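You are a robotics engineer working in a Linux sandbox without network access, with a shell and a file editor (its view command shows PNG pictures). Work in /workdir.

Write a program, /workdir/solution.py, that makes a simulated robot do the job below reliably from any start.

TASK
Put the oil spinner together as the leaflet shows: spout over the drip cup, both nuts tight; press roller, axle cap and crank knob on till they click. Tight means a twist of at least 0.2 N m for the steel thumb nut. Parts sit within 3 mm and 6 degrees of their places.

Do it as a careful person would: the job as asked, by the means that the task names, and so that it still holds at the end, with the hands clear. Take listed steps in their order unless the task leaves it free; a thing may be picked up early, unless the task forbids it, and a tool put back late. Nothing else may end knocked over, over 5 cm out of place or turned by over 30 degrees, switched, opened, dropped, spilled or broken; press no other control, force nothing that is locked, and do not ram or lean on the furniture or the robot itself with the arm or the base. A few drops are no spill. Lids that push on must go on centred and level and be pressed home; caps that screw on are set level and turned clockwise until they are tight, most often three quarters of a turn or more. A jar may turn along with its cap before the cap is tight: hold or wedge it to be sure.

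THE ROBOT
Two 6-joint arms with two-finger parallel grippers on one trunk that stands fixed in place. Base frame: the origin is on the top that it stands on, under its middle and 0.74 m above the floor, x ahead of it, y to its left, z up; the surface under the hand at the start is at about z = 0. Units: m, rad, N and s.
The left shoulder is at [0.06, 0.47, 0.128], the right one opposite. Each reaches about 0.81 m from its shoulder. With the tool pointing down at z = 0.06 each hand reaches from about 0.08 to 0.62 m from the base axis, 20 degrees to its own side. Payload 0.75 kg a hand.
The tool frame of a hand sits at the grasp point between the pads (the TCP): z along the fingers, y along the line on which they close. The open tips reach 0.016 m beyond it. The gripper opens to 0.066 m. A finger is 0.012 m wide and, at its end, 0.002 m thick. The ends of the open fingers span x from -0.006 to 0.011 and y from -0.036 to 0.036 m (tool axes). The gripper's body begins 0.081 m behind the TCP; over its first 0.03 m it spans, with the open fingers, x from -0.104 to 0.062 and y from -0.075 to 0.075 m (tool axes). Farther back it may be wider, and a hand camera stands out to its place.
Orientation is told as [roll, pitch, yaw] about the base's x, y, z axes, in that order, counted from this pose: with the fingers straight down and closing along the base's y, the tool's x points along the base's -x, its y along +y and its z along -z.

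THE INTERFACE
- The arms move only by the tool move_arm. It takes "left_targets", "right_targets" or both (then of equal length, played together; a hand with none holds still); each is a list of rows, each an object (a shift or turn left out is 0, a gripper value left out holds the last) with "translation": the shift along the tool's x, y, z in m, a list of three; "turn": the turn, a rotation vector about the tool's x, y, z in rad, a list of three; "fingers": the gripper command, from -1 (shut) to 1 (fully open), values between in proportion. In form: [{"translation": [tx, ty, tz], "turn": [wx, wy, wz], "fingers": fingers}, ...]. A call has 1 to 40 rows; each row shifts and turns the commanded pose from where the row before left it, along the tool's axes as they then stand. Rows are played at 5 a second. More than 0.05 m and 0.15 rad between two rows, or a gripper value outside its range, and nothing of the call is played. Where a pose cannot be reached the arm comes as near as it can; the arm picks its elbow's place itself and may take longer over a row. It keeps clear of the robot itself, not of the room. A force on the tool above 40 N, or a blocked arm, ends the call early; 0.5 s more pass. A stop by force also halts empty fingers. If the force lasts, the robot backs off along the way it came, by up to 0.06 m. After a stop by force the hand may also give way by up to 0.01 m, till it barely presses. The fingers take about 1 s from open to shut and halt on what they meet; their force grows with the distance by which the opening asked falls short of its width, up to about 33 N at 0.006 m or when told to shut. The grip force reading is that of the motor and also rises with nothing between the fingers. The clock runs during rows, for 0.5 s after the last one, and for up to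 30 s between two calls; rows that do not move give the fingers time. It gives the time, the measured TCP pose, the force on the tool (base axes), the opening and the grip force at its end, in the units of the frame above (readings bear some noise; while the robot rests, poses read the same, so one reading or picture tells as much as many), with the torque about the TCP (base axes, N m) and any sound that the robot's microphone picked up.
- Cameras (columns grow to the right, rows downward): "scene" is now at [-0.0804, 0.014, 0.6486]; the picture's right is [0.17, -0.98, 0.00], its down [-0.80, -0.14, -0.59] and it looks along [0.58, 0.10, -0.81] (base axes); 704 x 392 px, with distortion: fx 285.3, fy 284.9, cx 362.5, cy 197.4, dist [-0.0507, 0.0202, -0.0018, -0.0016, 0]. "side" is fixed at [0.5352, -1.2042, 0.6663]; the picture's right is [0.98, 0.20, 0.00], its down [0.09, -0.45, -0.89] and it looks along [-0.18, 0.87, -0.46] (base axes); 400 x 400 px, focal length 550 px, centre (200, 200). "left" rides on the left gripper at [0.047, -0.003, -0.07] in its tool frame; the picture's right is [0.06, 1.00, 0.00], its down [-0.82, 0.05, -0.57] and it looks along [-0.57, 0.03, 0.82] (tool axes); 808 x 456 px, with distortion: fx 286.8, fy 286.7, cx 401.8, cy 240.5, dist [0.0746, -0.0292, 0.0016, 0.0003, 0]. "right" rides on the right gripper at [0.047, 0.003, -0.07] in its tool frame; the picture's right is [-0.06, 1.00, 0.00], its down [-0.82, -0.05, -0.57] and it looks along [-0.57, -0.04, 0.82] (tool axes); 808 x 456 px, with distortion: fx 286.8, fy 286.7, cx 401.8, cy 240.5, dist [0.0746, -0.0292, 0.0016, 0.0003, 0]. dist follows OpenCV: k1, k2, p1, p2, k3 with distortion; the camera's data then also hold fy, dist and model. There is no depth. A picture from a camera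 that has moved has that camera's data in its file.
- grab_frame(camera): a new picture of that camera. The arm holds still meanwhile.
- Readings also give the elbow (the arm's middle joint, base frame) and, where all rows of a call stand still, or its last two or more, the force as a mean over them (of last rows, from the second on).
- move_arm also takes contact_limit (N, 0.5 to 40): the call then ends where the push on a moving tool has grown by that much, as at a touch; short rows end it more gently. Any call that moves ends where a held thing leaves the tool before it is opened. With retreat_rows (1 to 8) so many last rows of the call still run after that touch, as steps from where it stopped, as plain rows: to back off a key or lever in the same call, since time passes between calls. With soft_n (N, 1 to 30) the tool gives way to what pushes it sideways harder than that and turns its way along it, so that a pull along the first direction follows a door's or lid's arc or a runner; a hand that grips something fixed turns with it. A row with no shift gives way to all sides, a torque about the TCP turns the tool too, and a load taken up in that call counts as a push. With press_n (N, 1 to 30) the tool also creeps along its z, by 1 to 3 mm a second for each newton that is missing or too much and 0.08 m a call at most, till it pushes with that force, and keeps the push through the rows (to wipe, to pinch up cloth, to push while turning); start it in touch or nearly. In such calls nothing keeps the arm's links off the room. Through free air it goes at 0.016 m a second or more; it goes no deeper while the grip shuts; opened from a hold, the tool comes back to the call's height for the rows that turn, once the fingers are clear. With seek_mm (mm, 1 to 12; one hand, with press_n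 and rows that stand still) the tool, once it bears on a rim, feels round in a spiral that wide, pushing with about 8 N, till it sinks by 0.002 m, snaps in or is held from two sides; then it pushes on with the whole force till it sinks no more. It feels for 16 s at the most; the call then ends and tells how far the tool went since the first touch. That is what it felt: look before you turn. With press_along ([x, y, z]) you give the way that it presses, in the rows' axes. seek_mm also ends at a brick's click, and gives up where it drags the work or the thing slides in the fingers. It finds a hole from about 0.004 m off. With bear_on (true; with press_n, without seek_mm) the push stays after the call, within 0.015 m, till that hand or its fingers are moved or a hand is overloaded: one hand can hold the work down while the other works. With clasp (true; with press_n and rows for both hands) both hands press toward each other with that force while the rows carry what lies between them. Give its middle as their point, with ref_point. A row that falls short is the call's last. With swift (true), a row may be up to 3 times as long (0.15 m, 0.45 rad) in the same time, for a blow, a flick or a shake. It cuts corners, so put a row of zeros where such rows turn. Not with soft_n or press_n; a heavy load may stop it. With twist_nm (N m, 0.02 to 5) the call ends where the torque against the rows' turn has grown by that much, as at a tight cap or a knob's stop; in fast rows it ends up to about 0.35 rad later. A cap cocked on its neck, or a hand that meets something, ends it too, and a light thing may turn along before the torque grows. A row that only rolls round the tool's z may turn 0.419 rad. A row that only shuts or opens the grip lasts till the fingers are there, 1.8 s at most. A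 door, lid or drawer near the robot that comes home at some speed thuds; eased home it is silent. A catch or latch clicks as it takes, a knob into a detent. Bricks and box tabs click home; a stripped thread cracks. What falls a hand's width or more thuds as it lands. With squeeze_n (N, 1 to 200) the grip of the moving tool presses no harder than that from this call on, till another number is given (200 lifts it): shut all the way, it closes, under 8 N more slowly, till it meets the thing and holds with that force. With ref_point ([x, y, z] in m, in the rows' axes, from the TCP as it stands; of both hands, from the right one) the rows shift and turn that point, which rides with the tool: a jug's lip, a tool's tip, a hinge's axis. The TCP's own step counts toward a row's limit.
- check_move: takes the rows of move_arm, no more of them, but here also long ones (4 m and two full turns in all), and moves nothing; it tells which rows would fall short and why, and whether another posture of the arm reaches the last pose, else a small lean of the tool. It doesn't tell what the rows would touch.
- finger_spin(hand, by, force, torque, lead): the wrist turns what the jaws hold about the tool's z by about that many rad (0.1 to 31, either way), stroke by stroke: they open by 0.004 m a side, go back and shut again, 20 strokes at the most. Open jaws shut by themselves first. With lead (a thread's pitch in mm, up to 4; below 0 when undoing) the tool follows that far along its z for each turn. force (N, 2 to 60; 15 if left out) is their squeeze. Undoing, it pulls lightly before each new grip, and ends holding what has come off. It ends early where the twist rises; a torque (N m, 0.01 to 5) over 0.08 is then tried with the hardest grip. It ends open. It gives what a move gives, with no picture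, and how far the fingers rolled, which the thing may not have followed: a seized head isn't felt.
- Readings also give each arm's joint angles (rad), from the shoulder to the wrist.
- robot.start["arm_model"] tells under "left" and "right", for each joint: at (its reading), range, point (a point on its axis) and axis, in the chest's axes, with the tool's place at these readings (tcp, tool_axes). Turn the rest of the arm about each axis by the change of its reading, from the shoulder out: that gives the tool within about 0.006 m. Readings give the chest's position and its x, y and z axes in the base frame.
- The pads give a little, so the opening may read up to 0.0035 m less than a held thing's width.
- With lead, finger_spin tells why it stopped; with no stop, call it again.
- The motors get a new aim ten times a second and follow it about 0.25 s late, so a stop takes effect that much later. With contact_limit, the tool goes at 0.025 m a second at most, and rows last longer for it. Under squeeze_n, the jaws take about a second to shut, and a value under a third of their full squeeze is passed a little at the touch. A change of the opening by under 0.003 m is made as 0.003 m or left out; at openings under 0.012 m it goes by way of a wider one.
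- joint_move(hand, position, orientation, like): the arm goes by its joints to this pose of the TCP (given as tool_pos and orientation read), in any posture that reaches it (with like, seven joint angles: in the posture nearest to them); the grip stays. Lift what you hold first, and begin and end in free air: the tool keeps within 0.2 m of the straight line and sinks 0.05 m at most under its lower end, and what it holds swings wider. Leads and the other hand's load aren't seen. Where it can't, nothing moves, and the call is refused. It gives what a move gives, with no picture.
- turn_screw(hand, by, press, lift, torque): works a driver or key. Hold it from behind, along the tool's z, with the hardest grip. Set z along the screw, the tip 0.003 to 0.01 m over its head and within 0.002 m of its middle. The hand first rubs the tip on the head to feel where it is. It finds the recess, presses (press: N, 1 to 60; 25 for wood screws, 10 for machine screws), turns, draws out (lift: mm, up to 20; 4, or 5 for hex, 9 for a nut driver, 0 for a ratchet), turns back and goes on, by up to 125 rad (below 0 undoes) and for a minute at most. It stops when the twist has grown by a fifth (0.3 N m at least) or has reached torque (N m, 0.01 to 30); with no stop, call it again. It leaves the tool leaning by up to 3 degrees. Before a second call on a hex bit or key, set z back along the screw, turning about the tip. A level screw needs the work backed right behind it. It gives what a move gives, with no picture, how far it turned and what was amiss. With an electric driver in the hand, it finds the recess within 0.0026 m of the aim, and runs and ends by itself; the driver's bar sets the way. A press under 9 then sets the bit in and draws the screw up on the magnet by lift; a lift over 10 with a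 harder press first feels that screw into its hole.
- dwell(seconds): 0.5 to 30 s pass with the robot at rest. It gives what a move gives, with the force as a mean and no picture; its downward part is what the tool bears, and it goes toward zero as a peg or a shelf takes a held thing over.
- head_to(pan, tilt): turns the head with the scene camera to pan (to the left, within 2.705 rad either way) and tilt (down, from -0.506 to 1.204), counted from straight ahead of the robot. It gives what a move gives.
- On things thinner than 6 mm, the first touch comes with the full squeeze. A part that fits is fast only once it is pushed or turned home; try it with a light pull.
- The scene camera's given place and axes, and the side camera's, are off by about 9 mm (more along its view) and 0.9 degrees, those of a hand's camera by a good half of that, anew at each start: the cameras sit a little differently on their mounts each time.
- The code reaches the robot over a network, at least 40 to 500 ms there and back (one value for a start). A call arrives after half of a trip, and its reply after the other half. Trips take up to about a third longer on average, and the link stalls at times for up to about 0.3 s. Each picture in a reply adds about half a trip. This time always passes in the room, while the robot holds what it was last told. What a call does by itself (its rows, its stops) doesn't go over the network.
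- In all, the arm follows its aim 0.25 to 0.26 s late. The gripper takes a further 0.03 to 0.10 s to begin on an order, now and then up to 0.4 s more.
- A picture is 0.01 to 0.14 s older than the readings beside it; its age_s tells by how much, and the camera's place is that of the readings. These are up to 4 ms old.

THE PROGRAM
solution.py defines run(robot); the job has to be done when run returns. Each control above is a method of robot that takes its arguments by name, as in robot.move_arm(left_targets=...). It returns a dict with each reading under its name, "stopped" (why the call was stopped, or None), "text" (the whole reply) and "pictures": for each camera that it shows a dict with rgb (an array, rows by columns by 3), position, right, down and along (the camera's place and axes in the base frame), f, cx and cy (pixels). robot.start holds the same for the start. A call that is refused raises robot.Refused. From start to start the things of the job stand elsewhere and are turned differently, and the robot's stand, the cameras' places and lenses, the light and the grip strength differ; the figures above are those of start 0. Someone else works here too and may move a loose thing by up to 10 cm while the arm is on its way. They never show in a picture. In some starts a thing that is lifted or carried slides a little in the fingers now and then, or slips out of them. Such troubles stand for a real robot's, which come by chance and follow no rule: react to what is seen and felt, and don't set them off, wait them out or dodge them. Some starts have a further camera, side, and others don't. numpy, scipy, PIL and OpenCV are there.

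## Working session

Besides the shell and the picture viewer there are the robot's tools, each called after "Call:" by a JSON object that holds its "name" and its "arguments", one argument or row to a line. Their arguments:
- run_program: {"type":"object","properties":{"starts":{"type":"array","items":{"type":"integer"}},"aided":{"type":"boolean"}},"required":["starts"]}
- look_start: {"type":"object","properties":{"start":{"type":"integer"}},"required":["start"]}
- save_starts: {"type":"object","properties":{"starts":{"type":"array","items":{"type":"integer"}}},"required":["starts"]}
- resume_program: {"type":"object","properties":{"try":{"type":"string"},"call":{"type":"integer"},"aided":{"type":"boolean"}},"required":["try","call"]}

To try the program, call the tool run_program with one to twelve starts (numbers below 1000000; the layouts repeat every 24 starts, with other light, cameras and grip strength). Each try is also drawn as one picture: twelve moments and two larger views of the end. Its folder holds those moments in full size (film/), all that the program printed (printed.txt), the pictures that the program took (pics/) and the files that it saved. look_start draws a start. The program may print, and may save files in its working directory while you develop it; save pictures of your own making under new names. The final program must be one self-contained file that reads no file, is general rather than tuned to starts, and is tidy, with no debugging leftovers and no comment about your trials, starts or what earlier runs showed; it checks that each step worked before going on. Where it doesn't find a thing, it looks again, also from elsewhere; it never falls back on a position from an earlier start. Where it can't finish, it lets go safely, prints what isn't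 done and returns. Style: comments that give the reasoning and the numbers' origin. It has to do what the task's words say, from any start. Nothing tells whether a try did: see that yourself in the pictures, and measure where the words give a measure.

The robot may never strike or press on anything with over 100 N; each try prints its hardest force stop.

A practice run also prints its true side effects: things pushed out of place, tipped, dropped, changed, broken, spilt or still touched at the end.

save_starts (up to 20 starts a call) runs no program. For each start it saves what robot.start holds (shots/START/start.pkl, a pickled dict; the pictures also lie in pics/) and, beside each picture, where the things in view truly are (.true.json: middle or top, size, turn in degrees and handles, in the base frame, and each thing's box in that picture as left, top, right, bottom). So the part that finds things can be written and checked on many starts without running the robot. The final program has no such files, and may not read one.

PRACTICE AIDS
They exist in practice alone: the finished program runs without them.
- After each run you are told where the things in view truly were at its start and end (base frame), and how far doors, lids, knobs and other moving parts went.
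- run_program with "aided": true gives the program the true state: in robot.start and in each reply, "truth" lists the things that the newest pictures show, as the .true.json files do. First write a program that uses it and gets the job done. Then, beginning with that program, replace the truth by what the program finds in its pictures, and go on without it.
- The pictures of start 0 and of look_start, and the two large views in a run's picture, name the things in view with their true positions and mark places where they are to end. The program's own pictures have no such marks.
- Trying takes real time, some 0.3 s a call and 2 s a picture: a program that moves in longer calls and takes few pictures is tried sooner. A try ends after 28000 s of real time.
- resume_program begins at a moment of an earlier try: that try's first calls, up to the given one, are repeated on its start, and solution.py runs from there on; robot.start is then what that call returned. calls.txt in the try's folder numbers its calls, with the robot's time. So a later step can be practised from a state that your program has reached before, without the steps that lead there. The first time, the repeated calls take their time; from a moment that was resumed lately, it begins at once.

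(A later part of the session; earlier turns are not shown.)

View /workdir/runs/047_start18/film.png

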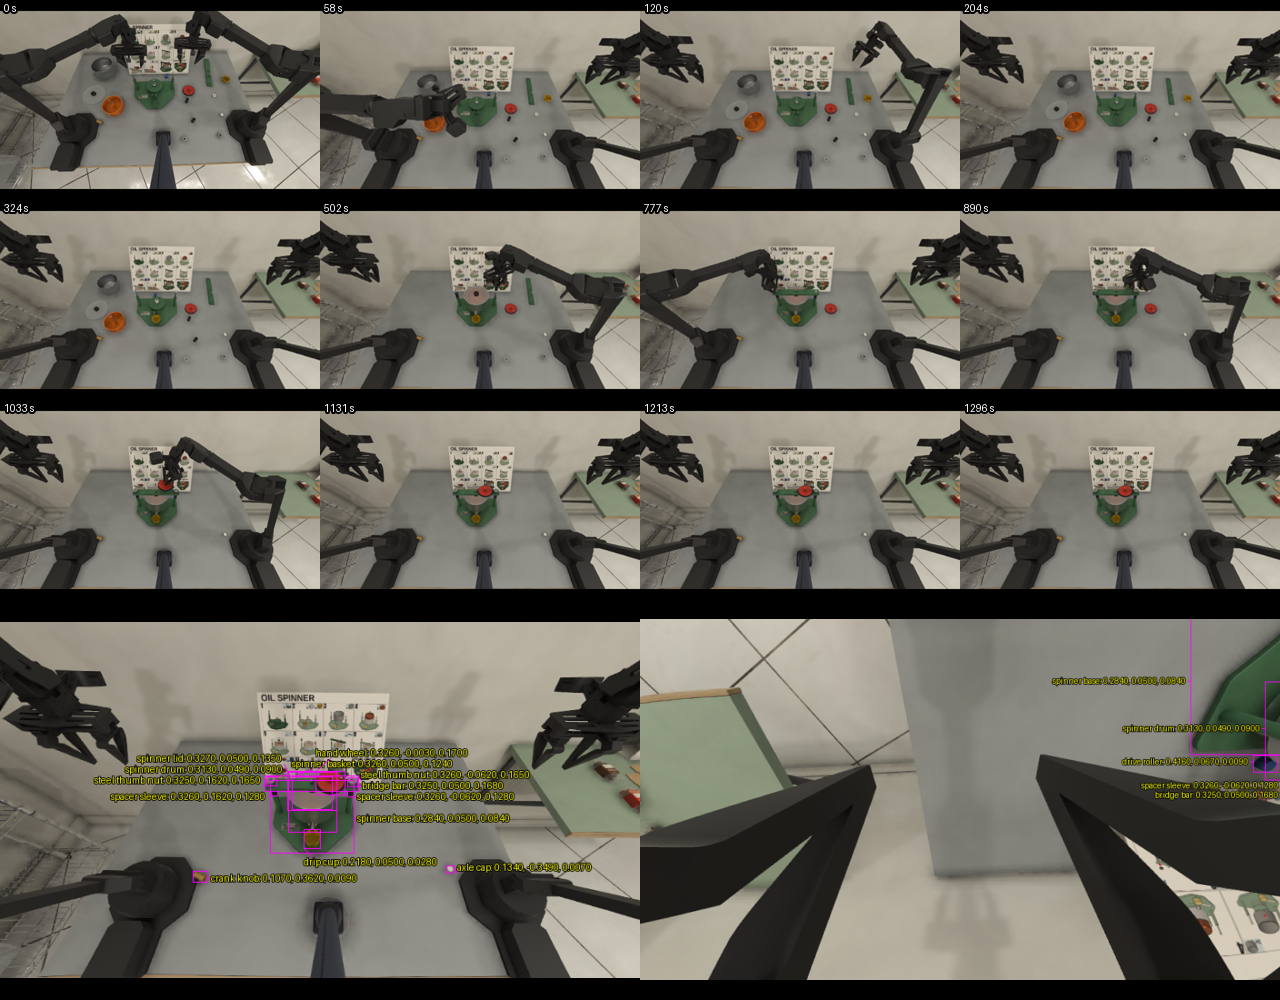

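```bash
cd /workdir && cat src/a_head.py src/b_shapes.py
```

```text
"""Puts the oil spinner together.

The leaflet's order: bush and cup, drum, basket, lid, two sleeves, bar, two nuts, wheel and roller, cap and knob.

The holes leave about half a millimetre of play, while the arms' readings are off by millimetres and degrees.
So each arm first measures its own errors by looking at the spinner's base from several sides. After that every
part is measured by the hand's camera on the table, in the fingers and in its place, by fitting its outline
to the picture. A part that one grip cannot take all the way is set down and taken again, by either hand.

Frames are 4 x 4 matrices, in metres; shapes are given in millimetres.
"""
from contextlib import suppress
from dataclasses import dataclass, replace
from functools import cached_property

import cv2
import numpy as np
from numpy.lib.stride_tricks import sliding_window_view
from scipy.optimize import least_squares
from scipy.spatial import ConvexHull, cKDTree
from scipy.spatial.transform import Rotation

MM = 1e-3
DEG = np.pi / 180
EYE = np.eye(4)
X, Y, Z = 0, 1, 2
RANDOM = np.random.default_rng(0)


class Mishap(Exception):
    """A step went wrong in a way that looking again and starting it anew may mend."""


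# ---------------------------------------------------------------- frames

def frame(turn=np.eye(3), place=(0, 0, 0)):
    result = np.eye(4)
    result[:3, :3], result[:3, 3] = turn, place
    return result


def shift(x=0.0, y=0.0, z=0.0):
    """A shift, or an array of them."""
    place = np.stack(np.broadcast_arrays(x, y, z), -1)
    result = np.tile(EYE, place.shape[:-1] + (1, 1))
    result[..., :3, 3] = place
    return result


def spin(axis, angle):
    """A turn about a coordinate axis, or an array of them."""
    result = np.tile(EYE, np.shape(angle) + (1, 1))
    i, j = (axis + 1) % 3, (axis + 2) % 3
    result[..., i, i] = result[..., j, j] = np.cos(angle)
    result[..., j, i], result[..., i, j] = np.sin(angle), -np.sin(angle)
    return result


def nudge(step):
    """The frame of a rotation vector followed by a shift (six numbers)."""
    return frame(Rotation.from_rotvec(step[:3]).as_matrix(), step[3:])


def step_of(pose):
    """The inverse of nudge, also for an array of frames."""
    return np.concatenate([Rotation.from_matrix(pose[..., :3, :3]).as_rotvec(), pose[..., :3, 3]], -1)


def inv(pose):
    result = np.zeros_like(pose)
    result[..., :3, :3] = np.swapaxes(pose[..., :3, :3], -1, -2)
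    result[..., :3, 3:] = -result[..., :3, :3] @ pose[..., :3, 3:]
    result[..., 3, 3] = 1
    return result


def apply(pose, points):
    """Points (n x 3, or a single one) carried by a frame or by each of an array of frames."""
    points = np.asarray(points, float)
    moved = np.atleast_2d(points) @ np.swapaxes(pose[..., :3, :3], -1, -2) + pose[..., None, :3, 3]
    return moved[..., 0, :] if points.ndim == 1 else moved


def about(point, motion):
    """The motion, given in the room's axes, with its turn centred on the point."""
    return shift(*point) @ motion @ shift(*-np.asarray(point))


def length(vectors):
    return np.linalg.norm(vectors, axis=-1)


def unit(vectors):
    return vectors / (length(vectors)[..., None] + 1e-12)


def span(low, high, step):
    """Evenly spaced values with both ends, at most one step apart."""
    return np.linspace(low, high, max(int(np.ceil((high - low) / step - 1e-9)), 1) + 1)


def grid(*axes):
    return [values.ravel() for values in np.meshgrid(*axes, indexing="ij")]


def yaw_of(pose):
    return np.arctan2(pose[1, 0], pose[0, 0])


def flattened(pose):
    """The pose as it would stand on the table."""
    return shift(*pose[:2, 3]) @ spin(Z, yaw_of(pose))


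def lean_of(pose):
    return np.arccos(np.clip(pose[2, 2], -1, 1))


# ---------------------------------------------------------------- shapes

def ring(radius, height, count):
    """Points of a level circle and its tangents."""
    angle = np.arange(count) * 2 * np.pi / count
    cos, sin, flat = np.cos(angle), np.sin(angle), np.zeros(count)
    return np.c_[radius * cos, radius * sin, flat + height], np.c_[-sin, cos, flat]


def rim(radius, height, density):
    """Points of a round edge and its tangents."""
    return ring(radius, height, int(np.clip(2 * np.pi * radius * density, 12, 120)))


def line(start, end, density):
    """Points of a straight edge and its tangents."""
    count = int(np.clip(length(end - start) * density, 3, 60))
    return np.linspace(start, end, count), np.tile(unit(end - start), (count, 1))


class Tube:
    """An upright cylinder, perhaps bored or tapered.

    edges names those that show well in pictures: t and b for the outer rims at top and bottom, i and j for
    the bore's, s for the two sides. A rim that is not sharp shows further in, by the bevel. A dome is the radius
    of a top rim that is well rounded; where it does not bound the outline, it shows as a change of shading.
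    """

    def __init__(self, radius, bottom, top, edges="tsb", bore=0.0, foot=None, bevel=0.0, dome=0.0, at=(0, 0, 0), turn=EYE):
        self.radius, self.bottom, self.top = radius * MM, bottom * MM, top * MM
        self.bore, self.bevel, self.dome, self.foot = bore * MM, bevel * MM, dome * MM, (foot or radius) * MM
        self.edges, self.pose = edges, shift(*np.array(at) * MM) @ turn
        self.ball = np.array([0, 0, (top + bottom) / 2, np.hypot(radius, (top - bottom) / 2)]) * MM

    def outline(self, eye, density):
        cut = self.dome or self.bevel
        rims = {"t": (self.radius - cut, self.top - cut), "i": (self.bore, self.top),
                "b": (self.foot - self.bevel, self.bottom + self.bevel), "j": (self.bore, self.bottom)}
        found = [rim(radius, height, density) for key, (radius, height) in rims.items() if key in self.edges]
        if self.dome:
            points, tangents = found[0]
            out = unit(np.cross(tangents, points - eye))    # to where the line of sight grazes the rounding
            out *= np.sign((out * points)[:, :2].sum(1, keepdims=True))
            shading = unit(unit(points * (1, 1, 0)) + (0, 0, 1.5))
            found[0] = points + self.dome * np.where(out[:, Z:] > 0, out, shading), tangents
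        level = self.foot + (self.radius - self.foot) * (eye[Z] - self.bottom) / (self.top - self.bottom)
        if "s" in self.edges and abs(level) < length(eye[:2]):
            for side in (-1, 1):
                angle = np.arctan2(eye[Y], eye[X]) + side * np.arccos(level / length(eye[:2]))
                out = np.array([np.cos(angle), np.sin(angle), 0])
                low, high = self.foot * out + [0, 0, self.bottom], self.radius * out + [0, 0, self.top - self.dome]
                found.append(line(0.92 * low + 0.08 * high, 0.08 * low + 0.92 * high, density))
        return found

    def hides(self, eye, points):
        slack = 0.25 * MM + 1.2 * self.bevel + 0.25 * self.dome    # keeps a shape from hiding its own edges
        ray = points - eye
        rise = np.where(abs(ray[:, Z]) < 1e-9, 1e-9, ray[:, Z])
        ends = np.sort([(self.bottom + slack - eye[Z]) / rise, (self.top - slack - eye[Z]) / rise], axis=0)
        first, last = np.maximum(ends[0], 0), np.minimum(ends[1], 1)
        nearest = np.clip(-(ray[:, :2] @ eye[:2]) / (length(ray[:, :2]) ** 2 + 1e-12), first, last)
        taper = (self.radius - self.foot) / (self.top - self.bottom)
        radii = [length(eye[:2] + t[:, None] * ray[:, :2]) + taper * (self.top - eye[Z] - t * rise)
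                 for t in (first, last, nearest)]
        in_bore = np.maximum(*radii[:2]) < self.bore + slack if self.bore else False
        return (first < last) & (np.min(radii, 0) < self.radius - slack) & np.logical_not(in_bore)

    def surface(self, step):
        rings = [(np.interp(z, (self.bottom, self.top), (self.foot, self.radius)), z)
                 for z in span(self.bottom, self.top, step)]
        rings += [(radius, self.top) for radius in span(self.bore, self.radius, step)[:-1]]
        return np.vstack([ring(radius, z, max(int(2 * np.pi * radius / step), 6))[0] for radius, z in rings])


class Bead(Tube):
    """A rolled rim. Its outer outline shows all round, the inner one only before the inside of its vessel."""

    def __init__(self, radius, top, thickness):
        super().__init__(radius, top - thickness, top, bore=radius - thickness, bevel=thickness / 4)

    def outline(self, eye, density):
        half = (self.top - self.bottom) / 2
        points, tangents = rim(self.radius - half, self.top - half, density)
        out = half * unit(np.cross(points - eye, tangents)) * np.sign(eye[Z] - self.top)
        near = ((eye - points) * points)[:, :2].sum(1) > 0
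        return [(points + out, tangents), ((points - out)[near], tangents[near])]


class Slab:
    """A plate with a convex plan, corners anticlockwise. Its edges are used short of the rounded corners."""

    def __init__(self, corners, bottom, top, edges="t", corner=2.0, pose=EYE):
        self.corners, self.bottom, self.top = np.array(corners) * MM, bottom * MM, top * MM
        self.edges, self.corner, self.pose = edges, corner * MM, pose
        self.ahead = unit(np.roll(self.corners, -1, 0) - self.corners)
        out = np.c_[self.ahead[:, Y], -self.ahead[:, X], np.zeros(len(corners))]
        self.normals = np.vstack([out, (0, 0, 1), (0, 0, -1)])
        self.offsets = np.r_[(out[:, :2] * self.corners).sum(1), self.top, -self.bottom]
        middle = self.corners.mean(0)
        self.ball = np.r_[middle, self.top, length(self.corners - middle).max() + self.top - self.bottom]

    def outline(self, eye, density):
        starts = self.corners + self.corner * self.ahead
        ends = np.roll(self.corners, -1, 0) - self.corner * self.ahead
        return [line(np.r_[start, z], np.r_[end, z], density) for start, end in zip(starts, ends)
                for key, z in (("t", self.top), ("b", self.bottom)) if key in self.edges]

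    def hides(self, eye, points):
        rate = (points - eye) @ self.normals.T + 1e-12
        crossing = (self.offsets - 0.3 * MM - self.normals @ eye) / rate
        return np.where(rate < 0, crossing, 0).max(1).clip(0) < np.where(rate > 0, crossing, 1).min(1).clip(None, 1)

    def surface(self, step):
        plan = np.column_stack(grid(*map(span, self.corners.min(0), self.corners.max(0), (step, step))))
        plan = plan[(plan @ self.normals[:-2, :2].T <= self.offsets[:-2] + 1e-6).all(1)]
        return np.vstack([np.c_[plan, np.full(len(plan), z)] for z in (self.bottom, self.top)])


class Wire:
    """A straight edge that hides nothing."""

    pose, ball = EYE, np.zeros(4)

    def __init__(self, start, end):
        self.start, self.end = np.array(start) * MM, np.array(end) * MM

    def outline(self, eye, density):
        return [line(self.start, self.end, density)]

    def hides(self, eye, points):
        return np.zeros(len(points), bool)


class Body:
    """A rigid set of shapes. Each has a frame, and a ball (middle and radius) that encloses it."""

    def __init__(self, *shapes):
        self.shapes = [(shape, shape.pose) for shape in shapes]

    def joined(self, others):
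        """This body with others, each given with its frame."""
        result = Body()
        result.shapes = self.shapes + [(shape, pose @ own) for body, pose in others for shape, own in body.shapes]
        return result

    def outline(self, eye, density):
        """The points of the edges that the eye sees, and their tangents."""
        found = [(apply(pose, points), tangents @ pose[:3, :3].T)
                 for (shape, pose), own_eye in zip(self.shapes, apply(self.backs, eye))
                 for points, tangents in shape.outline(own_eye, density)]
        points, tangents = (np.vstack(column) for column in zip(*found))
        seen = ~self.hides(eye, points)
        return points[seen], tangents[seen]

    def hides(self, eye, points):
        hidden = np.zeros(len(points), bool)
        if self.shapes and len(points):
            to_balls = self.balls[:, :3] - eye
            in_line = unit(points - eye) @ to_balls.T > np.sqrt(abs(length(to_balls) ** 2 - self.balls[:, 3] ** 2))
            in_line |= length(to_balls) < self.balls[:, 3]
            for k in np.flatnonzero(in_line.any(0)):
                some, back = in_line[:, k], self.backs[k]
                hidden[some] |= self.shapes[k][0].hides(apply(back, eye), apply(back, points[some]))
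        return hidden

    @cached_property
    def backs(self):
        return inv(np.array([pose for _, pose in self.shapes]))

    @cached_property
    def balls(self):
        return np.array([[*pose[:3, :3] @ shape.ball[:3] + pose[:3, 3], shape.ball[3]] for shape, pose in self.shapes])

    def surface(self, step):
        return np.vstack([apply(pose, shape.surface(step)) for shape, pose in self.shapes])

    @cached_property
    def cloud(self):
        """Points on the surface, closer together than a finger is wide."""
        return self.surface(7 * MM)


def box(x0, x1, y0, y1):
    return [(x0, y0), (x1, y0), (x1, y1), (x0, y1)]


# ---------------------------------------------------------------- the parts

# All sizes were measured by fitting these shapes to close pictures of the parts. A part's frame lies under its
# axis as it stands. The base's frame lies under the centre pin, x towards the wheel's side, the cup towards -y.
POST, AXLE, CRANK, CUP_RING = 112.0, 51.4, 29.1, -108.4

BASE = Body(
    Slab([(-40, -141.8), (40, -141.8), (129.6, -50), (129.6, 59.7), (-129.6, 59.7), (-129.6, -50)], 0, 12.6, corner=12),
    Slab(box(-100.4, -43.7, -70.4, -45.7), 14, 14.1),                                   # label
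    Tube(24.2, 14, 15.9, "t", at=(0, CUP_RING, 0)),
    Tube(42, 14, 47, ""), Tube(50, 47, 49.5, "t"),                                      # pedestal
    Tube(12.5, 49.5, 63.4, "t"), Tube(4, 63.4, 101, "s"),                               # collar and centre pin
    *[shape for side in (-1, 1) for shape in (
        Tube(8.5, 14, 107.2, "ts", at=(side * POST, 0, 0)),                             # post
        Tube(3.9, 107.2, 168, "s", at=(side * POST, 0, 0)),                             # its stud
        Tube(3.1, 29, 65, "s", at=(side * 10.2, -76.8, 0)))])                           # fork for the spout

# The leaflet leans back from its foot edge (its frame, x away from the robot); its stand ends 193 mm behind.
# Its place is found to 10 mm only, so for what it hides it is taken that much wider and thicker.
SHEET = Slab(box(0, 308, -210, 210), -1, 0, pose=shift(z=5 * MM) @ spin(Y, -59 * DEG))
LEAFLET = Body(Slab(box(0, 308, -220, 220), -1, 10, pose=SHEET.pose))
LEAFLET_DEPTH = 193 * MM

UPRIGHT, LYING, UPTURNED = 0.0, 90 * DEG, 180 * DEG
HEADINGS = np.arange(0, 360, 15) * DEG
AT_AXIS = tuple((0, 0, heading) for heading in HEADINGS)
AT_DRUM_WALL = tuple((69 * np.cos(a), 69 * np.sin(a), a + side * 90 * DEG) for a in HEADINGS for side in (-1, 1))
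ACROSS_BAR = tuple((x, 0, heading) for x in (0, 20, -20) for heading in (0, 180 * DEG))


@dataclass(eq=False)
class Part:
    name: str
    body: Body                  # its first shape has the part's colour
    colour: str
    width: float                # mm between the pads
    floor: float                # mm above the part's foot that the fingertips go down to
    grips: tuple = AT_AXIS      # where in its plan the pads may close (mm), and the hand's heading there
    rests: tuple = (UPRIGHT,)   # the leans at which it can rest on the table, the usual one first
    mark: Body = None           # the detail that tells which way it faces
    turns: tuple = ()           # the turns that change nothing but the mark's place
    is_round: bool = True       # whether its turn about its own axis is of no account
    squeeze: float = 200.0      # N; 200 is the gripper's full force
    pad: float = 4.0            # mm along the tool's x at which it is held; the pads' middle is at 4

    @cached_property
    def height(self):
        return self.body.cloud[:, Z].max()

    @cached_property
    def radius(self):
        return length(self.body.cloud[:, :2]).max()

    @cached_property
    def centre(self):
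        """Roughly its centre of mass."""
        return np.array([0, 0, self.body.cloud[:, Z].mean()])

    @cached_property
    def face(self):
        """Points on the coloured shape."""
        return Body(self.body.shapes[0][0]).surface(max(self.radius / 8, 2.5 * MM))

    def resting(self, lean):
        """The part's frame as it rests with that lean, its middle over the origin."""
        pose = spin(Y, lean) @ shift(z=-self.height / 2)
        return shift(z=-apply(pose, self.body.cloud)[:, Z].min()) @ pose


ANY_YAW, HALF_TURN = spin(Z, np.arange(0, 360, 1.5) * DEG), spin(Z, np.r_[0, np.pi])
SPOUT = Tube(6, 72, 96, "ts", at=(0, 0, 8), turn=spin(X, 90 * DEG))
AXLE_PIN = Tube(4, 10, 41, "ts", bevel=0.5, at=(AXLE, 0, 0))
BAR_HOLES = [Tube(radius, 9.9, 10, "t", at=(x, 0, 0)) for x, radius in ((-POST, 4.5), (0, 5.2), (POST, 4.5))]
CRANK_PIN = Tube(3, 11.2, 25, "ts", bevel=0.5, at=(CRANK, 0, 0))
HOLE = Body(Tube(3.5, 0, 0.1, "b"), Tube(40, -3, 3, "", 8))    # the hood keeps grazing views from counting


def push_on(name, tube, colour, floor, rests=(UPRIGHT, LYING)):
    """A cylinder with a blind hole in its foot."""
    return Part(name, Body(tube), colour, 2 * tube.radius / MM, floor, rests=rests, mark=HOLE,
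                turns=np.array([EYE, shift(z=tube.top) @ spin(Y, UPTURNED)]))


BUSH = Part("bearing bush", Body(Tube(11, 0, 10, "tsbij", 4.45, bevel=0.2)), "white", 22, 2, rests=(UPRIGHT, LYING))
CUP = Part("drip cup", Body(Tube(24.4, 0, 27.4, "b", 23.6, foot=21.6), Tube(20.2, 0, 1.35, "t"), Bead(25.2, 28.2, 1.6)),
           "yellow", 49, 14, rests=(UPRIGHT, LYING), squeeze=8)
DRUM = Part("drum", Body(Tube(70, 0, 80, "tis", 67.9), Tube(69, 0, 2, "", 13.3), Tube(16.5, 2, 13.1, "ti", 13.3), SPOUT),
            "steel", 2, 58, AT_DRUM_WALL, mark=Body(SPOUT), turns=ANY_YAW, is_round=False)
BASKET = Part("basket", Body(Tube(58, 0, 44.6, "tisb", 54.8), Tube(57, 0, 2, ""), Tube(9, 2, 44.6, "ts"),
                             Tube(4, 44.6, 96, "ts", bevel=0.5)), "orange", 8, 72)
LID = Part("lid", Body(Tube(15, 9.5, 21.3, "tsbi", 4.95, bevel=0.3), Tube(72, 6, 9, "t", 4.95), Tube(66, 0, 6, "", 64)),
           "black", 29.6, 11.5)
SLEEVE = Part("spacer sleeve", Body(Tube(9, 0, 40, "tsbij", 4.45, bevel=0.2)), "black", 18, 22, rests=(UPRIGHT, LYING))
BAR = Part("bridge bar", Body(Slab(box(-128, 128, -18, 18), 0, 10, "tb", 3), AXLE_PIN, *BAR_HOLES),
           "green", 36, 1.5, ACROSS_BAR, mark=Body(AXLE_PIN), turns=HALF_TURN, is_round=False)
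NUT = Part("thumb nut", Body(Tube(12.3, 3.5, 14, "tsbi", 4.2), Tube(8, 0, 3.5, "bj", 4.2)), "steel", 25.2, 1.5,
           rests=(UPRIGHT, LYING), pad=3)
SPUN_NUT = replace(NUT, floor=4, pad=0)    # on its stud it is held on the tool's axis, so that a roll turns it
WHEEL = Part("hand wheel", Body(Tube(37.2, 0, 11.2, "t"), Tube(40, 2.6, 9.4, "tb"), Tube(9.9, 11.2, 22, "tis", 4.43),
                                CRANK_PIN),
             "red", 19.8, 13, mark=Body(CRANK_PIN), turns=ANY_YAW, is_round=False)
ROLLER = push_on("drive roller", Tube(11, 0, 18, bevel=0.3), "blue", 5)
CAP = push_on("axle cap", Tube(9, 0, 13, bevel=0.1, dome=2.8), "white", 3)
KNOB = push_on("crank knob", Tube(9, 0, 36, bevel=0.2, dome=3.5), "tan", 16, rests=(LYING, UPRIGHT))
```

```bash
cd /workdir && cat src/e_arm.py; cat dev/kintest.py; cat dev/mk.sh; cat runs/047_start18/printed.txt | head -60
```

```text
# ---------------------------------------------------------------- the arms

# Link lengths from robot.start["arm_model"]. The joint angles used here are zero with the arm stretched out
# level; the limits are the model's, a little narrowed.
UPPER_ARM, FOREARM, HAND = 0.3059, 0.3, 0.1998
FLANGE = spin(Y, 90 * DEG)
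LOWEST = np.array([-2.9, -3.1, 0.0, -2.0, 0.25, -2.9])
HIGHEST = np.array([2.9, -0.25, 2.6, 2.0, 2.1, 2.9])
STRETCH = 0.595                 # shoulder to wrist; at the full 0.606 the elbow would have no control left
SUPPLE = 15 * MM                # the spare reach for fine work; it leaves the elbow bent by 34 degrees
DOWNWARD = spin(Y, 180 * DEG)   # the tool at orientation zero
FULL_OPENING = 66 * MM
LENS = {"left": np.array([47.25, -2.9, -70.5]) * MM, "right": np.array([47.25, 2.9, -70.5]) * MM}    # as given, tool frame

# A joint comes to rest short of its aim: by its friction, either way, and by its sag. Both were measured over
# many moves, in degrees, as a constant and a share for each N m that the arm's own weight puts on the joint.
FRICTION = np.array([[0.16, 0.53, 0.44, 0.1, 0.22, 0.14], [0, 0.08, 0, 0, 0, 0]]) * DEG
SAG = np.array([[0, 0.18, 0.41, 0, 0, 0], [0, 0.15, 0, 0.66, 0.28, 0]]) * DEG


def links(angles):
    """The frames of elbow, wrist and tool, from the shoulder."""
    q = np.moveaxis(angles, -1, 0)
    elbow = spin(Z, q[0]) @ spin(Y, q[1]) @ shift(UPPER_ARM)
    wrist = elbow @ spin(Y, q[2]) @ shift(FOREARM)
    return elbow, wrist, wrist @ spin(X, q[3]) @ spin(Y, q[4]) @ spin(X, q[5]) @ shift(HAND) @ FLANGE


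def angles_for(tool):
    """Joint angles, elbow up, for tool frames given from the shoulder, and the stretch that they take."""
    wrist = tool[..., :3, 3] - HAND * tool[..., :3, Z]
    stretch = length(wrist)
    far = np.clip(stretch, 0.02, UPPER_ARM + FOREARM - 1e-6)
    swing = np.arctan2(wrist[..., Y], wrist[..., X])
    lift = -np.arcsin(wrist[..., Z] / stretch) - np.arccos((UPPER_ARM**2 + far**2 - FOREARM**2) / (2 * UPPER_ARM * far))
    bend = np.arccos((far**2 - UPPER_ARM**2 - FOREARM**2) / (2 * UPPER_ARM * FOREARM))
    rest = spin(Y, -lift - bend) @ spin(Z, -swing) @ tool @ FLANGE.T
    return np.stack([swing, lift, bend, np.arctan2(rest[..., 1, 0], -rest[..., 2, 0]),
                     np.arccos(np.clip(rest[..., 0, 0], -1, 1)), np.arctan2(rest[..., 0, 1], rest[..., 0, 2])], -1), stretch


def burden(angles):
    """The moments (N m) of the arm's weight that matter, taking 8, 9 and 9 N for upper arm, forearm and hand."""
    elbow, wrist, tool = links(angles)
    hand = 9 * 0.4 * (tool - wrist)[..., :3, 3]
    arm = 8.5 * elbow[..., :3, 3] + 13.5 * wrist[..., :3, 3] + hand
    axes = (elbow[..., :3, Y], wrist[..., :3, X], (wrist @ spin(X, angles[..., 3]))[..., :3, Y])
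    result = np.zeros(angles.shape)
    for joint, axis, lever in zip((1, 3, 4), axes, (arm, hand, hand)):
        result[..., joint] = axis[..., Y] * lever[..., X] - axis[..., X] * lever[..., Y]
    return result


def eased(count):
    """Shares of a way for so many rows, starting and ending gently."""
    speed = np.minimum(np.minimum(np.arange(count), np.arange(count)[::-1]) + 0.5, 2.0)
    return np.cumsum(speed) / speed.sum()


def rows_for(way, turn, pace):
    """How many eased rows a move of that length and turn takes at this share of the greatest speed."""
    return int(np.ceil(max(way / 0.04, turn / 0.12) / pace + 1.5))


class Link:
    """The line to the robot, with its latest readings and the sounds it has reported."""

    def __init__(self, robot):
        self.robot, self.reply, self.heard = robot, robot.start, ""

    def call(self, control, **arguments):
        try:
            self.reply = getattr(self.robot, control)(**arguments)
        except self.robot.Refused as refusal:
            raise Mishap(f"{control} was refused: {refusal}") from refusal
        self.heard += str(self.reply.get("heard", ""))
        return self.reply

    def picture(self, camera):
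        return self.robot.grab_frame(camera=camera)["pictures"][camera]


class Arm:
    """One arm. angles are the joints as read; pose is where the tool truly is, given the measured errors."""

    def __init__(self, link, side):
        self.link, self.side = link, side
        start = link.robot.start
        self.shoulder = shift(*np.add(start["chest position"], start["arm_model"][side]["point"][1]))
        # The tool's place is read with a fixed offset of about a millimetre, which the camera's place is free of.
        camera, self.offset = View(start["pictures"][side]).read, np.zeros(3)
        self.offset = np.clip(apply(self.read_pose, LENS[side]) - camera[:3, 3], -2 * MM, 2 * MM)
        self.read_mount = inv(self.read_pose) @ camera
        self.set_errors(np.zeros(18))
        self.aim = self.read_pose       # the commanded pose, from which the rows count
        self.adrift = True              # whether that is only a guess, as at first and after a stop
        self.bias = np.zeros(6)         # what the friction model leaves unexplained, such as a load's sag
        self.moves = 0                  # free moves since the load last changed
        self.held = None
        self.errand = None              # while the hand is down among things: its goal, and how far it came down

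    def set_errors(self, errors):
        """The errors of the shoulder's frame, of the six joints' zeros and of the camera's mount."""
        self.errors, self.zeros = errors, errors[6:12]
        self.root, self.mount = self.shoulder @ nudge(errors[:6]), self.read_mount @ nudge(errors[12:])

    def reading(self, name):
        return self.link.reply[f"{self.side}_{name}"]

    @property
    def read_pose(self):
        return frame(Rotation.from_euler("xyz", self.reading("orientation")).as_matrix(),
                     self.reading("tool_pos") - self.offset) @ DOWNWARD

    @property
    def angles(self):
        return angles_for(inv(self.shoulder) @ self.read_pose)[0]

    @property
    def pose(self):
        return self.pose_at(self.angles)

    @property
    def opening(self):
        return self.reading("grip_width")

    @property
    def has_lost_load(self):
        return self.held is not None and self.opening < self.held.part.width * MM / 2

    def pose_at(self, angles):
        return self.root @ links(angles + self.zeros)[2]

    def solve(self, poses):
        """The joint angles for true poses, and the spare reach (m), which is negative where there are none."""
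        angles, stretch = angles_for(inv(self.root) @ poses)
        angles = angles - self.zeros
        return angles, np.where(((angles > LOWEST) & (angles < HIGHEST)).all(-1), STRETCH - stretch, -1.0)

    def look(self):
        view = View(self.link.picture(self.side), self.opening)
        view.angles = angles_for(inv(self.shoulder) @ view.read @ inv(self.read_mount))[0]
        self.place_view(view)
        return view

    def place_view(self, view):
        view.mount, view.tool = self.mount, self.pose_at(view.angles)
        view.pose = view.tool @ self.mount

    @property
    def resting_aim(self):
        """The commanded pose that holds the arm where it is. A stop leaves one like it, to within some 5 mm."""
        return self.shoulder @ links(self.angles + self.lead(self.angles, 0))[2]

    def take_aim(self):
        """Makes the commanded pose a known one; only in free air."""
        self.bias, self.moves = np.zeros(6), 0
        aim = self.resting_aim
        self.link.call("joint_move", hand=self.side, position=aim[:3, 3].tolist(), like=list(self.reading("joint angles")),
                       orientation=Rotation.from_matrix((aim @ DOWNWARD.T)[:3, :3]).as_euler("xyz").tolist())
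        self.aim, self.adrift = aim, False

    def send(self, aims, opening=None, rest=1, **options):
        """Plays rows through the commanded poses, then holds still for some rows."""
        rows = []
        for aim in aims:
            step = step_of(inv(self.aim) @ aim)
            most = 0.41 if abs(np.delete(step, Z)).max() < 1e-7 else 0.145    # a row's limits; a plain roll may be longer
            count = int(max(length(step[:3]) / most, length(step[3:]) / 0.048)) + 1
            for k in range(count):
                row = step_of(inv(nudge(step * k / count)) @ nudge(step * (k + 1) / count)).round(7)
                rows.append({"translation": row[3:].tolist(), "turn": row[:3].tolist()})
            self.aim = aim
        rows += [{"translation": [0.0, 0.0, 0.0]} for _ in range(rest)]
        if opening is not None:
            rows[0]["fingers"] = float(np.clip(2 * opening / FULL_OPENING - 1, -1, 1))
        for first in range(0, len(rows), 40):
            reply = self.link.call("move_arm", **{f"{self.side}_targets": rows[first:first + 40]}, **options)
            if reply["stopped"]:
                self.aim, self.adrift = self.resting_aim, True
                break
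        return reply

    def lead(self, angles, way):
        """The aim's lead over joints that move forward (way 1) or back (-1), or that are to stay put (0)."""
        moments = burden(angles)
        return way * (FRICTION[0] + FRICTION[1] * moments) - SAG[0] - SAG[1] * moments + self.bias

    def drive(self, path, free=True, **options):
        """Moves the joints through the rows of the path. Only moves in free air teach about friction."""
        path = np.atleast_2d(path)
        steps = np.diff(np.vstack([self.angles, path]), axis=0)
        way = np.sign(steps) * (abs(steps) > 1e-5)
        for k in range(1, len(way)):
            way[k] = np.where(way[k] == 0, way[k - 1], way[k])
        reply = self.send(self.shoulder @ links(path + self.lead(path, way))[2], **options)
        if reply["stopped"]:
            if free:
                raise Mishap(reply["stopped"])
        elif free:
            # Each call's aim is off by about a millimetre at random, so a miss is believed only in part.
            miss = abs(way[-1]) * np.clip(path[-1] - self.angles, -DEG, DEG)
            self.bias = np.clip(self.bias + max(1 / (self.moves + 1.5), 0.25) * miss, -1.3 * DEG, 1.3 * DEG)
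            self.moves += 1
        return reply

    def swept(self, stations, pace=1.0):
        """The rows of a path that runs straight, in joint angles, from station to station."""
        rows = []
        for start, end in zip(stations, stations[1:]):
            poses = self.pose_at(np.linspace(start, end, 9))
            steps = step_of(inv(poses[:-1]) @ poses[1:])
            count = rows_for(length(steps[:, 3:]).sum(), length(steps[:, :3]).sum(), pace)
            rows.append(start + eased(count)[:, None] * (end - start))
        return np.vstack(rows)

    def straight(self, goal, pace=0.5):
        """The rows of a path on which the tool runs straight to the goal."""
        start = self.pose
        step = step_of(inv(start) @ goal)
        shares = eased(rows_for(length(step[3:]), length(step[:3]), pace))
        return self.solve(np.array([start @ nudge(share * step) for share in shares]))[0]

    def glide(self, goal, pace=0.5, **options):
        return self.drive(self.straight(goal, pace), **options)

    def withdraw(self, **options):
        """Goes straight up to the height from which the errand began."""
        goal, lift = self.errand
        self.glide(shift(z=max(goal[Z, 3] + lift - self.pose[Z, 3], 0)) @ self.pose, **options)
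        self.errand = None

    def rates(self, point):
        """How the tool turns and how a point of it (room) moves with each joint: 6 x 6."""
        moved = self.pose_at(self.angles + 1e-5 * np.eye(6)) @ inv(self.pose)
        return step_of(shift(*-point) @ moved @ shift(*point)).T / 1e-5

    def settle(self, goal, point, tolerance=0.5 * MM, turn=2 * DEG):
        """Brings a point of the tool (its frame) to its place in the goal pose; gives the miss (room).

        Turning the shoulder or the elbow back means crossing up to 20 mm of slack, so the last millimetres are
        made with the swing and the wrist, at the price of a fraction of a degree in lean.
        """
        allowed = np.array([0.8 * DEG, 0.8 * DEG, turn, tolerance, tolerance, 2 * MM])
        for attempt in range(7):
            here = apply(self.pose, point)
            miss = step_of(shift(*-here) @ goal @ inv(self.pose) @ shift(*here))
            if attempt >= SETTLELOG: note("      settle", attempt, miss / np.repeat([DEG, MM], 3), self.angles / DEG, self.bias / DEG, self.reading("contact_force"))
            if attempt == 6 or (length(miss[3:5]) < tolerance and (abs(miss) < allowed).all()):
                return miss[3:]
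            rates = self.rates(here) / allowed[:, None]
            for joints in ([0, 4], [0, 4, 5], [0, 3, 4, 5], [0, 1, 3, 4, 5], [0, 1, 2, 3, 4, 5]):
                step = np.zeros(6)
                step[joints] = np.linalg.lstsq(rates[:, joints], miss / allowed, rcond=None)[0]
                if abs(rates @ step - miss / allowed).max() < 0.85:
                    break
            self.drive(self.angles + np.where(abs(step) > 0.02 * DEG, step, 0))

    def grip(self, opening, **options):
        return self.send([], opening, **options)


"""Kinematic dry run of the planning (no vision): python dev/kintest.py seed0 seed1"""
import sys,time,pickle,json,glob,os
sys.path.insert(0,'/workdir');os.chdir('/tmp')
import solution as S
from solution import *
exec(open('/workdir/dev/plantest.py').read().split('class R:')[0].split('from solution import *')[1])
class R:
    Refused=Exception
    def __init__(s,k): s.start=pickle.load(open(f'/workdir/shots/{k}/start.pkl','rb'))
class KArm(Arm):
    q=None;op=FULL_OPENING
    @property
    def angles(s): return s.q
    @property
    def opening(s): return s.op
    def drive(s,path,free=True,opening=None,**k):
        path=np.atleast_2d(path);s.q=path[-1]
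        if opening is not None: s.op=opening
        return {'stopped':None}
    def grip(s,opening,**k): s.op=opening
    def take_aim(s): s.adrift=False
    def look(s): return None
class K(Job):
    def __init__(s,r):
        super().__init__(r)
        for a in s.arms: a.__class__=KArm;a.q=s.home(a);a.adrift=False
        s.txt=''
    def measure(s,*a): pass
    def measure_grip(s,*a): pass
    def track_load(s,*a): return 0
    def inspect(s,t): s.look_closely(t,t.part.mark,t.part.turns,s.around(t));t.oriented=True
    def measure_wheel(s): pass
    def follow_base(s):
        for arm in s.arms: s.look_at(arm, apply(s.base, (0, -0.04, 0)), 0.23)
    def take(s,thing,move,lift):
        arm=move.arm;s.approach(arm,thing.pose@move.grasp,lift,open_for(thing.part));arm.glide(thing.pose@move.grasp)
        s.txt+=f" {thing.part.name.split()[-1][:4]}:{arm.side[0]}{tilt_of(thing.pose@move.grasp)/DEG:.0f}"
        arm.op=thing.part.width*MM;s.loose.remove(thing);arm.held=Load(thing.part,inv(move.grasp));arm.withdraw()
    def mount(s,arm,step,heading):
        t=s.base@s.seat_of(step)@spin(Z,heading)@inv(arm.held.pose);s.approach(arm,t,step.lift);arm.glide(t)
    def tighten(s,step,arm=None,tilt=0):
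        hi,lo=free_arc(arm,s.room(s.fitted[-1]),s.base@s.seat_of(step),wrench_at(tilt))
        if hi-lo<0.65: s.txt+=' NOARC'
        arm.glide(s.base@s.seat_of(step)@spin(Z,(hi+lo)/2)@wrench_at(tilt));s.let_go(arm);s.follow_base()
    def check(s,step,view=None):
        if step.part is DRUM: s.look_closely(Thing(DRUM,s.base@s.fitted[-1].pose),DRUM.mark,EYE[None],s.around(s.fitted[-1]))
    def search(s,parts): raise Mishap('search')
def scatter(seed):
    g=np.random.default_rng(seed)
    yaw=g.normal(-88,4) if g.random()<0.6 else g.uniform(-180,180)
    lx=g.choice([0.63,0.63,0.63,0.58,0.53]);c=np.array([g.uniform(0.23,lx-0.23),g.uniform(-0.05,0.07),0])
    ts=[dict(name='spinner base',centre=c,yaw=yaw),dict(name='leaflet',centre=[lx,g.choice([-0.01,-0.01,-0.11]),0],yaw=-90)]
    base,leaf,_=layout(ts)
    clouds=[apply(base,BASE.cloud),apply(leaf@SHEET.pose,SHEET.surface(0.01)),ROBOT.surface(0.012)];things=[]
    for n in ['spinner drum','spinner lid','spinner basket','bridge bar','hand wheel','crank knob','drip cup','bearing bush']+['spacer sleeve','steel thumb nut']*2+['drive roller','axle cap']:
        left=n.startswith(('spinner','crank'));tree=cKDTree(np.vstack(clouds)[:,:2])
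        while True:
            p=np.array([g.uniform(0,lx),g.uniform(0.06,0.55) if left else g.uniform(-0.52,0.08),0])
            if not 0.17<np.hypot(p[0]-0.06,abs(p[1]*left or min(p[1],0))-0.47+0*p[1])<0.6 or np.hypot(p[0]-0.06,p[1]-(0.47 if left else -0.47))>0.7: continue
            t=layout([dict(name=n,centre=p,yaw=g.uniform(-180,180))])[2][0];cl=apply(t.pose,t.part.body.cloud)
            if tree.query(cl[:,:2])[0].min()>0.022 and cl[:,0].max()<lx+0.08: break
        clouds.append(cl);things.append(t)
    return base,leaf,things
if __name__=='__main__':
  for s in range(int(sys.argv[1]),int(sys.argv[2])):
    b=K(R(s%12));b.base,b.leaflet,b.loose=layout(truths(s)) if s<12 else scatter(s);b.head=EYE;t0=time.time()
    def nt(*a):
        if a[0]=='MISHAP': b.txt+=f' <<{a[1]}{a[2]}>>'
        if a[0]=='GROWN': b.txt+=f' (GROWN {a[1:]})'
    S.note=nt;S.print=lambda *a:None;S.ATTEMPTS=4
    b.persist(b.make_way);b.txt+=' ||'
    g=np.random.default_rng(s)
    for step in STEPS:
        t=b.nearest(b.loose,step,b.seat_of(step))
        if len(sys.argv)>3 and t and g.random()<0.5:
            tree=cKDTree(b.room(t).points[:,:2])
            for _ in range(50):
                d=g.uniform(0.03,0.1);a=g.uniform(0,6.3);p=shift(d*np.cos(a),d*np.sin(a))@t.pose
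                if t.part in (NUT,SLEEVE) and g.random()<0.5: p=shift(*p[:2,3])@spin(Z,g.uniform(0,6.3))@t.part.resting(g.choice([LYING,UPTURNED]) if t.part is NUT else LYING);b.tumbled.add(t.part)
                cl=apply(p,t.part.body.cloud)
                if tree.query(cl[:,:2])[0].min()>0.015 and cl[:,0].max()<b.leaflet[0,3]+0.17: t.pose=p;b.txt+=f' ~{p[0,3]:.2f},{p[1,3]:.2f},{lean_of(p)/DEG:.0f}';break
        if not b.persist(b.do,step): b.txt+=' FAILED';break
    print(s,f'{time.time()-t0:.0f}s',np.round(b.base[:2,3],2),round(yaw_of(b.base)/DEG),b.txt,flush=True)
#!/bin/bash
# mk.sh LAST [statefile] ; env DROPS="lid,drum" DROPAT="0.3,0.95"
cd /workdir; echo "LAST=$1;RESUME='$2';DROPS='$DROPS'.split(',');DROPAT=(${DROPAT:-0.3,0.95})" > /tmp/z_cfg.py; python build.py dev/z_note.py /tmp/z_cfg.py dev/z_job.py && python -c "import solution"
Trouble: the drive roller is no longer where it was.
Trouble: no grip takes the drive roller to its place.
Trouble: no grip takes the drive roller to its place.
Trouble: no grip takes the drive roller to its place.
Trouble: no grip takes the drive roller to its place.
Trouble: no grip takes the drive roller to its place.
Trouble: no grip takes the drive roller to its place.
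Trouble: no grip takes the drive roller to its place.
Trouble: no grip takes the drive roller to its place.
Trouble: no grip takes the drive roller to its place.
Trouble: no grip takes the drive roller to its place.
Trouble: no grip takes the drive roller to its place.
Trouble: no grip takes the drive roller to its place.
Not done: drive roller, axle cap, crank knob.
```

```bash
cd /workdir && ls shots | sort -n | tr '\n' ' '; echo; cat dev/plantest.py | head -40; cat dev/z_job.py; cat dev/z_note.py; cat build.py
```

```text
0 1 2 3 4 5 6 7 8 9 10 11 
import sys,time,pickle,json,glob
sys.path.insert(0,'/workdir')
import solution
from solution import *
def truths(s):
    seen={}
    for f in sorted(glob.glob(f'/workdir/shots/{s}/pics/*.true.json')):
        d=json.load(open(f));ts=d if isinstance(d,list) else d.get('things',d)
        for t in ts: seen[(t['name'],tuple(t['centre']))]=t
    return list(seen.values())
class R:
    def __init__(s,k): s.start=pickle.load(open(f'/workdir/shots/{k}/start.pkl','rb'))
class Fake(Job):
    def take(s,thing,move,lift):
        a=thing.pose@move.grasp;s.txt+=f" {move.arm.side[0]}{np.arctan2(-a[2,0],-a[2,2])/DEG:.0f}"
        s.loose.remove(thing);move.arm.held=Load(thing.part,inv(move.grasp))
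    def set_down(s,arm,target=None):
        s.loose.append(Thing(arm.held.part,target));s.txt+=f"[{arm.held.part.name.split()[-1]} {target[0,3]:.2f},{target[1,3]:.2f}]";arm.held=None;return s.loose[-1]
if __name__=='__main__':
  for s in map(int,sys.argv[1:]):
    b=Fake(R(s));b.base,b.leaflet,b.loose=layout(truths(s));b.txt='pre:';t0=time.time();later=[]
    solution.note=lambda *a: later.append(f'{a[1].split()[-1]} {a[2]:.1f}') if a[0] in('later','chain') and a[2]>(3.5 if a[0]=='later' else 6) else None
    b.make_way();t1=time.time();later.append('||')
    for step in STEPS:
        seat=b.seat_of(step);b.txt+=' | '+step.part.name.split()[-1]+':'
        th=min([t for t in b.loose if t.part is step.part],key=lambda t:length(t.middle-(b.base@seat)[:3,3]),default=None)
        if th is None: b.txt+=' unseen'
        else:
            try: b.bring(th,step).arm.held=None
            except Mishap: b.txt+=' NONE';b.loose.remove(th) if th in b.loose else None
        b.fitted.append(Thing(step.part,seat))
    print(s,f'{t1-t0:.0f}+{time.time()-t1:.0f}s',b.txt,'\n     ',later,flush=True)
import os
WATCH=[None];SHOWN=[0];CALLS=[0];JOB=[None]
def show(view,items,scale=1.5):
    im=cv2.resize(view.rgb.clip(0,255).astype(np.uint8)[...,::-1],None,fx=scale,fy=scale,interpolation=cv2.INTER_CUBIC)
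    for k,(body,pose) in enumerate(items):
        others=Body().joined([it for j,it in enumerate(items) if j!=k])
        for p in view.outline(body,pose,others)[1]:
            u,v=np.round((p+0.5)*scale-0.5).astype(int);im[v,u]=[(0,0,255),(255,255,0),(255,0,255)][k%3]
    cv2.imwrite(f'v{CALLS[0]:04d}_{SHOWN[0]:03d}.jpg',im,[1,90]);note(f'      [v{CALLS[0]:04d}_{SHOWN[0]:03d}]');SHOWN[0]+=1
_init=View.__init__
def _keep(s,picture,opening=None): _init(s,picture,opening);s.picture=picture
View.__init__=_keep
def dump(tag,views,*rest):
    if not views: return
    light=[(v.picture,v.opening,v.pose,v.mount,v.tool) for v in views]
    rest=[[([p for p in NAMES.values() if p.body is b]+[None])[0:1]+[q] for b,q in r] if isinstance(r,list) and r and isinstance(r[0],tuple) else r for r in rest]
    P(open(f'{tag}{CALLS[0]:04d}.pkl','wb')).dump((light,rest,JOB[0].link.robot.truth,JOB[0].base));note('dumped',tag,CALLS[0])
    for t in JOB[0].link.robot.truth.values():
        if NAMES.get(t['name']) is WATCH[0]: note('   TRUE',t['name'],np.array(t['centre'])/MM,'tilt',t['tilt'],t['foot_top_z'])
DICE=np.random.default_rng(int(time.time()));DROPPED=set()
class Spy:
    def __init__(s,robot): s.r=robot;s.start=robot.start;s.Refused=robot.Refused;s.truth={}
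    def __getattr__(s,name):
        f=getattr(s.r,name)
        def g(**k):
            b=JOB[0];arm=b and name=='move_arm' and next((a for a in b.arms if a.held and a.side+'_targets' in k),None)
            lifting=arm and DROPAT[1]>1 and arm.errand and arm.moves==0 and arm.held.shown is not None and len(k[arm.side+'_targets'])>3
            if arm and (lifting or DROPAT[1]<=1 and not arm.errand and len(k[arm.side+'_targets'])>9) and arm.held.part.name in DROPS and len(b.fitted) not in DROPPED and b.head is not None:
                rows=k[arm.side+'_targets'];n=int(len(rows)*DICE.uniform(*DROPAT));DROPPED.add(len(b.fitted))
                if lifting:
                    up=(arm.pose[:3,:3].T@np.r_[DICE.normal(0,0.006,2),0.015]).tolist()
                    rows=rows+[{'translation':up} for _ in range(6)];n=len(rows)-6+DICE.integers(-2,3)
                rows=rows[:n+3];rows[n]=dict(rows[n],fingers=min(1,(arm.opening+0.016)/0.033-1))
                f(**{arm.side+'_targets':rows});r=f(**{arm.side+'_targets':[{'fingers':-1}]});CALLS[0]+=2
                arm.aim=frame(Rotation.from_euler("xyz",r[arm.side+"_orientation"]).as_matrix(),r[arm.side+"_tool_pos"])@DOWNWARD
                r=s.r.joint_move(hand=arm.side,position=list(r[arm.side+"_tool_pos"]),orientation=list(r[arm.side+"_orientation"]));CALLS[0]+=1
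                b.link.reply=r;note('   >> DROPPED',arm.held.part.name,n,arm.pose[:3,3]/MM,(inv(b.base)@arm.pose)[:3,3]/MM)
                return dict(r,stopped='dropped on purpose')
            r=f(**k);CALLS[0]+=1
            for i,t in enumerate(r.get('truth',[]) if name=='grab_frame' else []): s.truth[t['name'],sum(u['name']==t['name'] for u in r['truth'][:i])]=t
            s.last=r
            extra=[l for l in r['text'].split('\n') if l and 'joints allow' not in l and not l.startswith(('time_s','left_','right_','chest','head ','stops so far'))]
            if extra and name!='grab_frame': note('   >>',CALLS[0],name,' | '.join(extra).replace('; the commanded pose is now the measured one','')[:300])
            b=JOB[0]
            if name=='grab_frame' and WATCH[0] and b:
                for t in r.get('truth',[]):
                    if t['name']=='spinner base': s.base=t
                for t in r.get('truth',[]):
                    if NAMES.get(t['name']) is WATCH[0] and hasattr(s,'base'):
                        B=shift(*s.base['centre'][:2])@spin(Z,s.base['yaw']*DEG)@shift(y=0.041)
                        c=apply(inv(B),t['centre']);txt=''
                        for a in b.arms:
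                            if a.held:
                                e=apply(b.base,c)-apply(a.pose@a.held.pose,(0,0,a.held.part.height/2))
                                if length(e)<0.03: txt=f' inhand err {e/MM}'
                        if length(c[:2])<0.14 or txt: note('      T',c/MM,'tilt',t['tilt'],'yaw',t['yaw']-s.base['yaw'],t['foot_top_z'],'B',s.base['centre'][:2],s.base['yaw'],txt)
            return r
        return g
class P(pickle.Pickler):
    def persistent_id(s,o):
        if isinstance(o,type) and o.__name__ in ('Job','Arm','Link','Thing','Load'): return ('cls',o.__name__)
        if isinstance(o,Part): return ('part',o.name)
        if isinstance(o,Step): return ('step',STEPS.index(o))
        if isinstance(o,Spy): return ('robot',0)
def save(b,k):
    P(open(f'state{k:02d}.pkl','wb')).dump(dict(k=k,calls=CALLS[0],job=b));note('==== step',k,'call',CALLS[0],'time',b.link.reply['time_s'],'cpu',time.process_time())
def restore(robot,f):
    class U(pickle.Unpickler):
        def persistent_load(s,i): return {'cls':lambda:globals()[i[1]],'part':lambda:{p.name:p for p in NAMES.values()}[i[1]],'step':lambda:STEPS[i[1]],'robot':lambda:robot}[i[0]]()
    st=U(open(f,'rb')).load();CALLS[0]=st['calls']
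    return st['job'],st['k']
def run(robot):
    robot=Spy(robot)
    try:
        if RESUME:
            best=min(RESUME.split(','),key=lambda f:abs(restore(robot,f)[0].link.reply['time_s']-robot.start['time_s']));note(best)
            b,first=restore(robot,best);b.link.call('dwell',seconds=0.5);JOB[0]=b
        else:
            b=JOB[0]=Job(robot);first=0
            assert b.persist(b.survey,[s.part for s in STEPS]);note('surveyed',b.link.reply['time_s'],'cpu',time.process_time())
            b.persist(b.make_way)
        for k in range(first,LAST):
            save(b,k);WATCH[0]=STEPS[k].part
            assert b.persist(b.do,STEPS[k])
        save(b,LAST)
        b.persist(b.clear_hands);robot.grab_frame(camera='scene')
    except Exception:
        note(traceback.format_exc());print(traceback.format_exc()[-300:])
import pickle,time,traceback
np.set_printoptions(precision=2,suppress=True,linewidth=200)
LOGF=[]
def note(*a):
    if not LOGF: LOGF.append(open('log.txt','w'))
    print(*[f'{x:.2f}' if isinstance(x,(float,np.floating)) else x for x in a],flush=True,file=LOGF[0])
NAMES={'drip cup':CUP,'bearing bush':BUSH,'spinner drum':DRUM,'spinner basket':BASKET,'spinner lid':LID,'spacer sleeve':SLEEVE,'bridge bar':BAR,'hand wheel':WHEEL,'steel thumb nut':NUT,'drive roller':ROLLER,'axle cap':CAP,'crank knob':KNOB}
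def layout(ts):
    things=[];base=leaf=None
    for t in ts:
        P=shift(*t['centre'][:2])@spin(Z,t['yaw']*DEG)
        if t['name']=='spinner base': base=P@shift(y=0.041)
        elif 'leaflet' in t['name']: leaf=P@spin(Z,90*DEG)@shift(-0.0965)
        elif t['name'] in NAMES:
            p=NAMES[t['name']]
            if p is DRUM: P=P@shift(y=0.013)
            things.append(Thing(p,P@p.resting(LYING if p is KNOB else UPRIGHT)))
    return base,leaf,things

import sys as _sys,types as _types
if __name__ not in _sys.modules or _sys.modules[__name__].__dict__ is not globals():
    class _M(_types.ModuleType):
        def __getattr__(s,n): return globals()[n]
    _sys.modules[__name__]=_M(__name__)
SETTLELOG=4
import ast,glob,sys
# build.py [devfile ...]: concatenates src/[a-y]_*.py (+ dev files) into solution.py; without dev files the logging is left out
text=''.join(open(f).read() for f in sorted(glob.glob('/workdir/src/[a-y]_*.py')))
if len(sys.argv)==1:
    def logs(n): return isinstance(n,ast.Expr) and isinstance(n.value,ast.Call) and getattr(n.value.func,'id','') in ('note','show','dump')
    drop=set()
    for n in ast.walk(ast.parse(text)):
        if logs(n) or (isinstance(n,ast.If) and not n.orelse and all(map(logs,n.body))): drop|=set(range(n.lineno,n.end_lineno+1))
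    text=''.join(l for k,l in enumerate(text.splitlines(True),1) if k not in drop)
text+=''.join(open(f).read() for f in sys.argv[1:])
open('/workdir/solution.py','w').write(text.rstrip('\n')+'\n')
```

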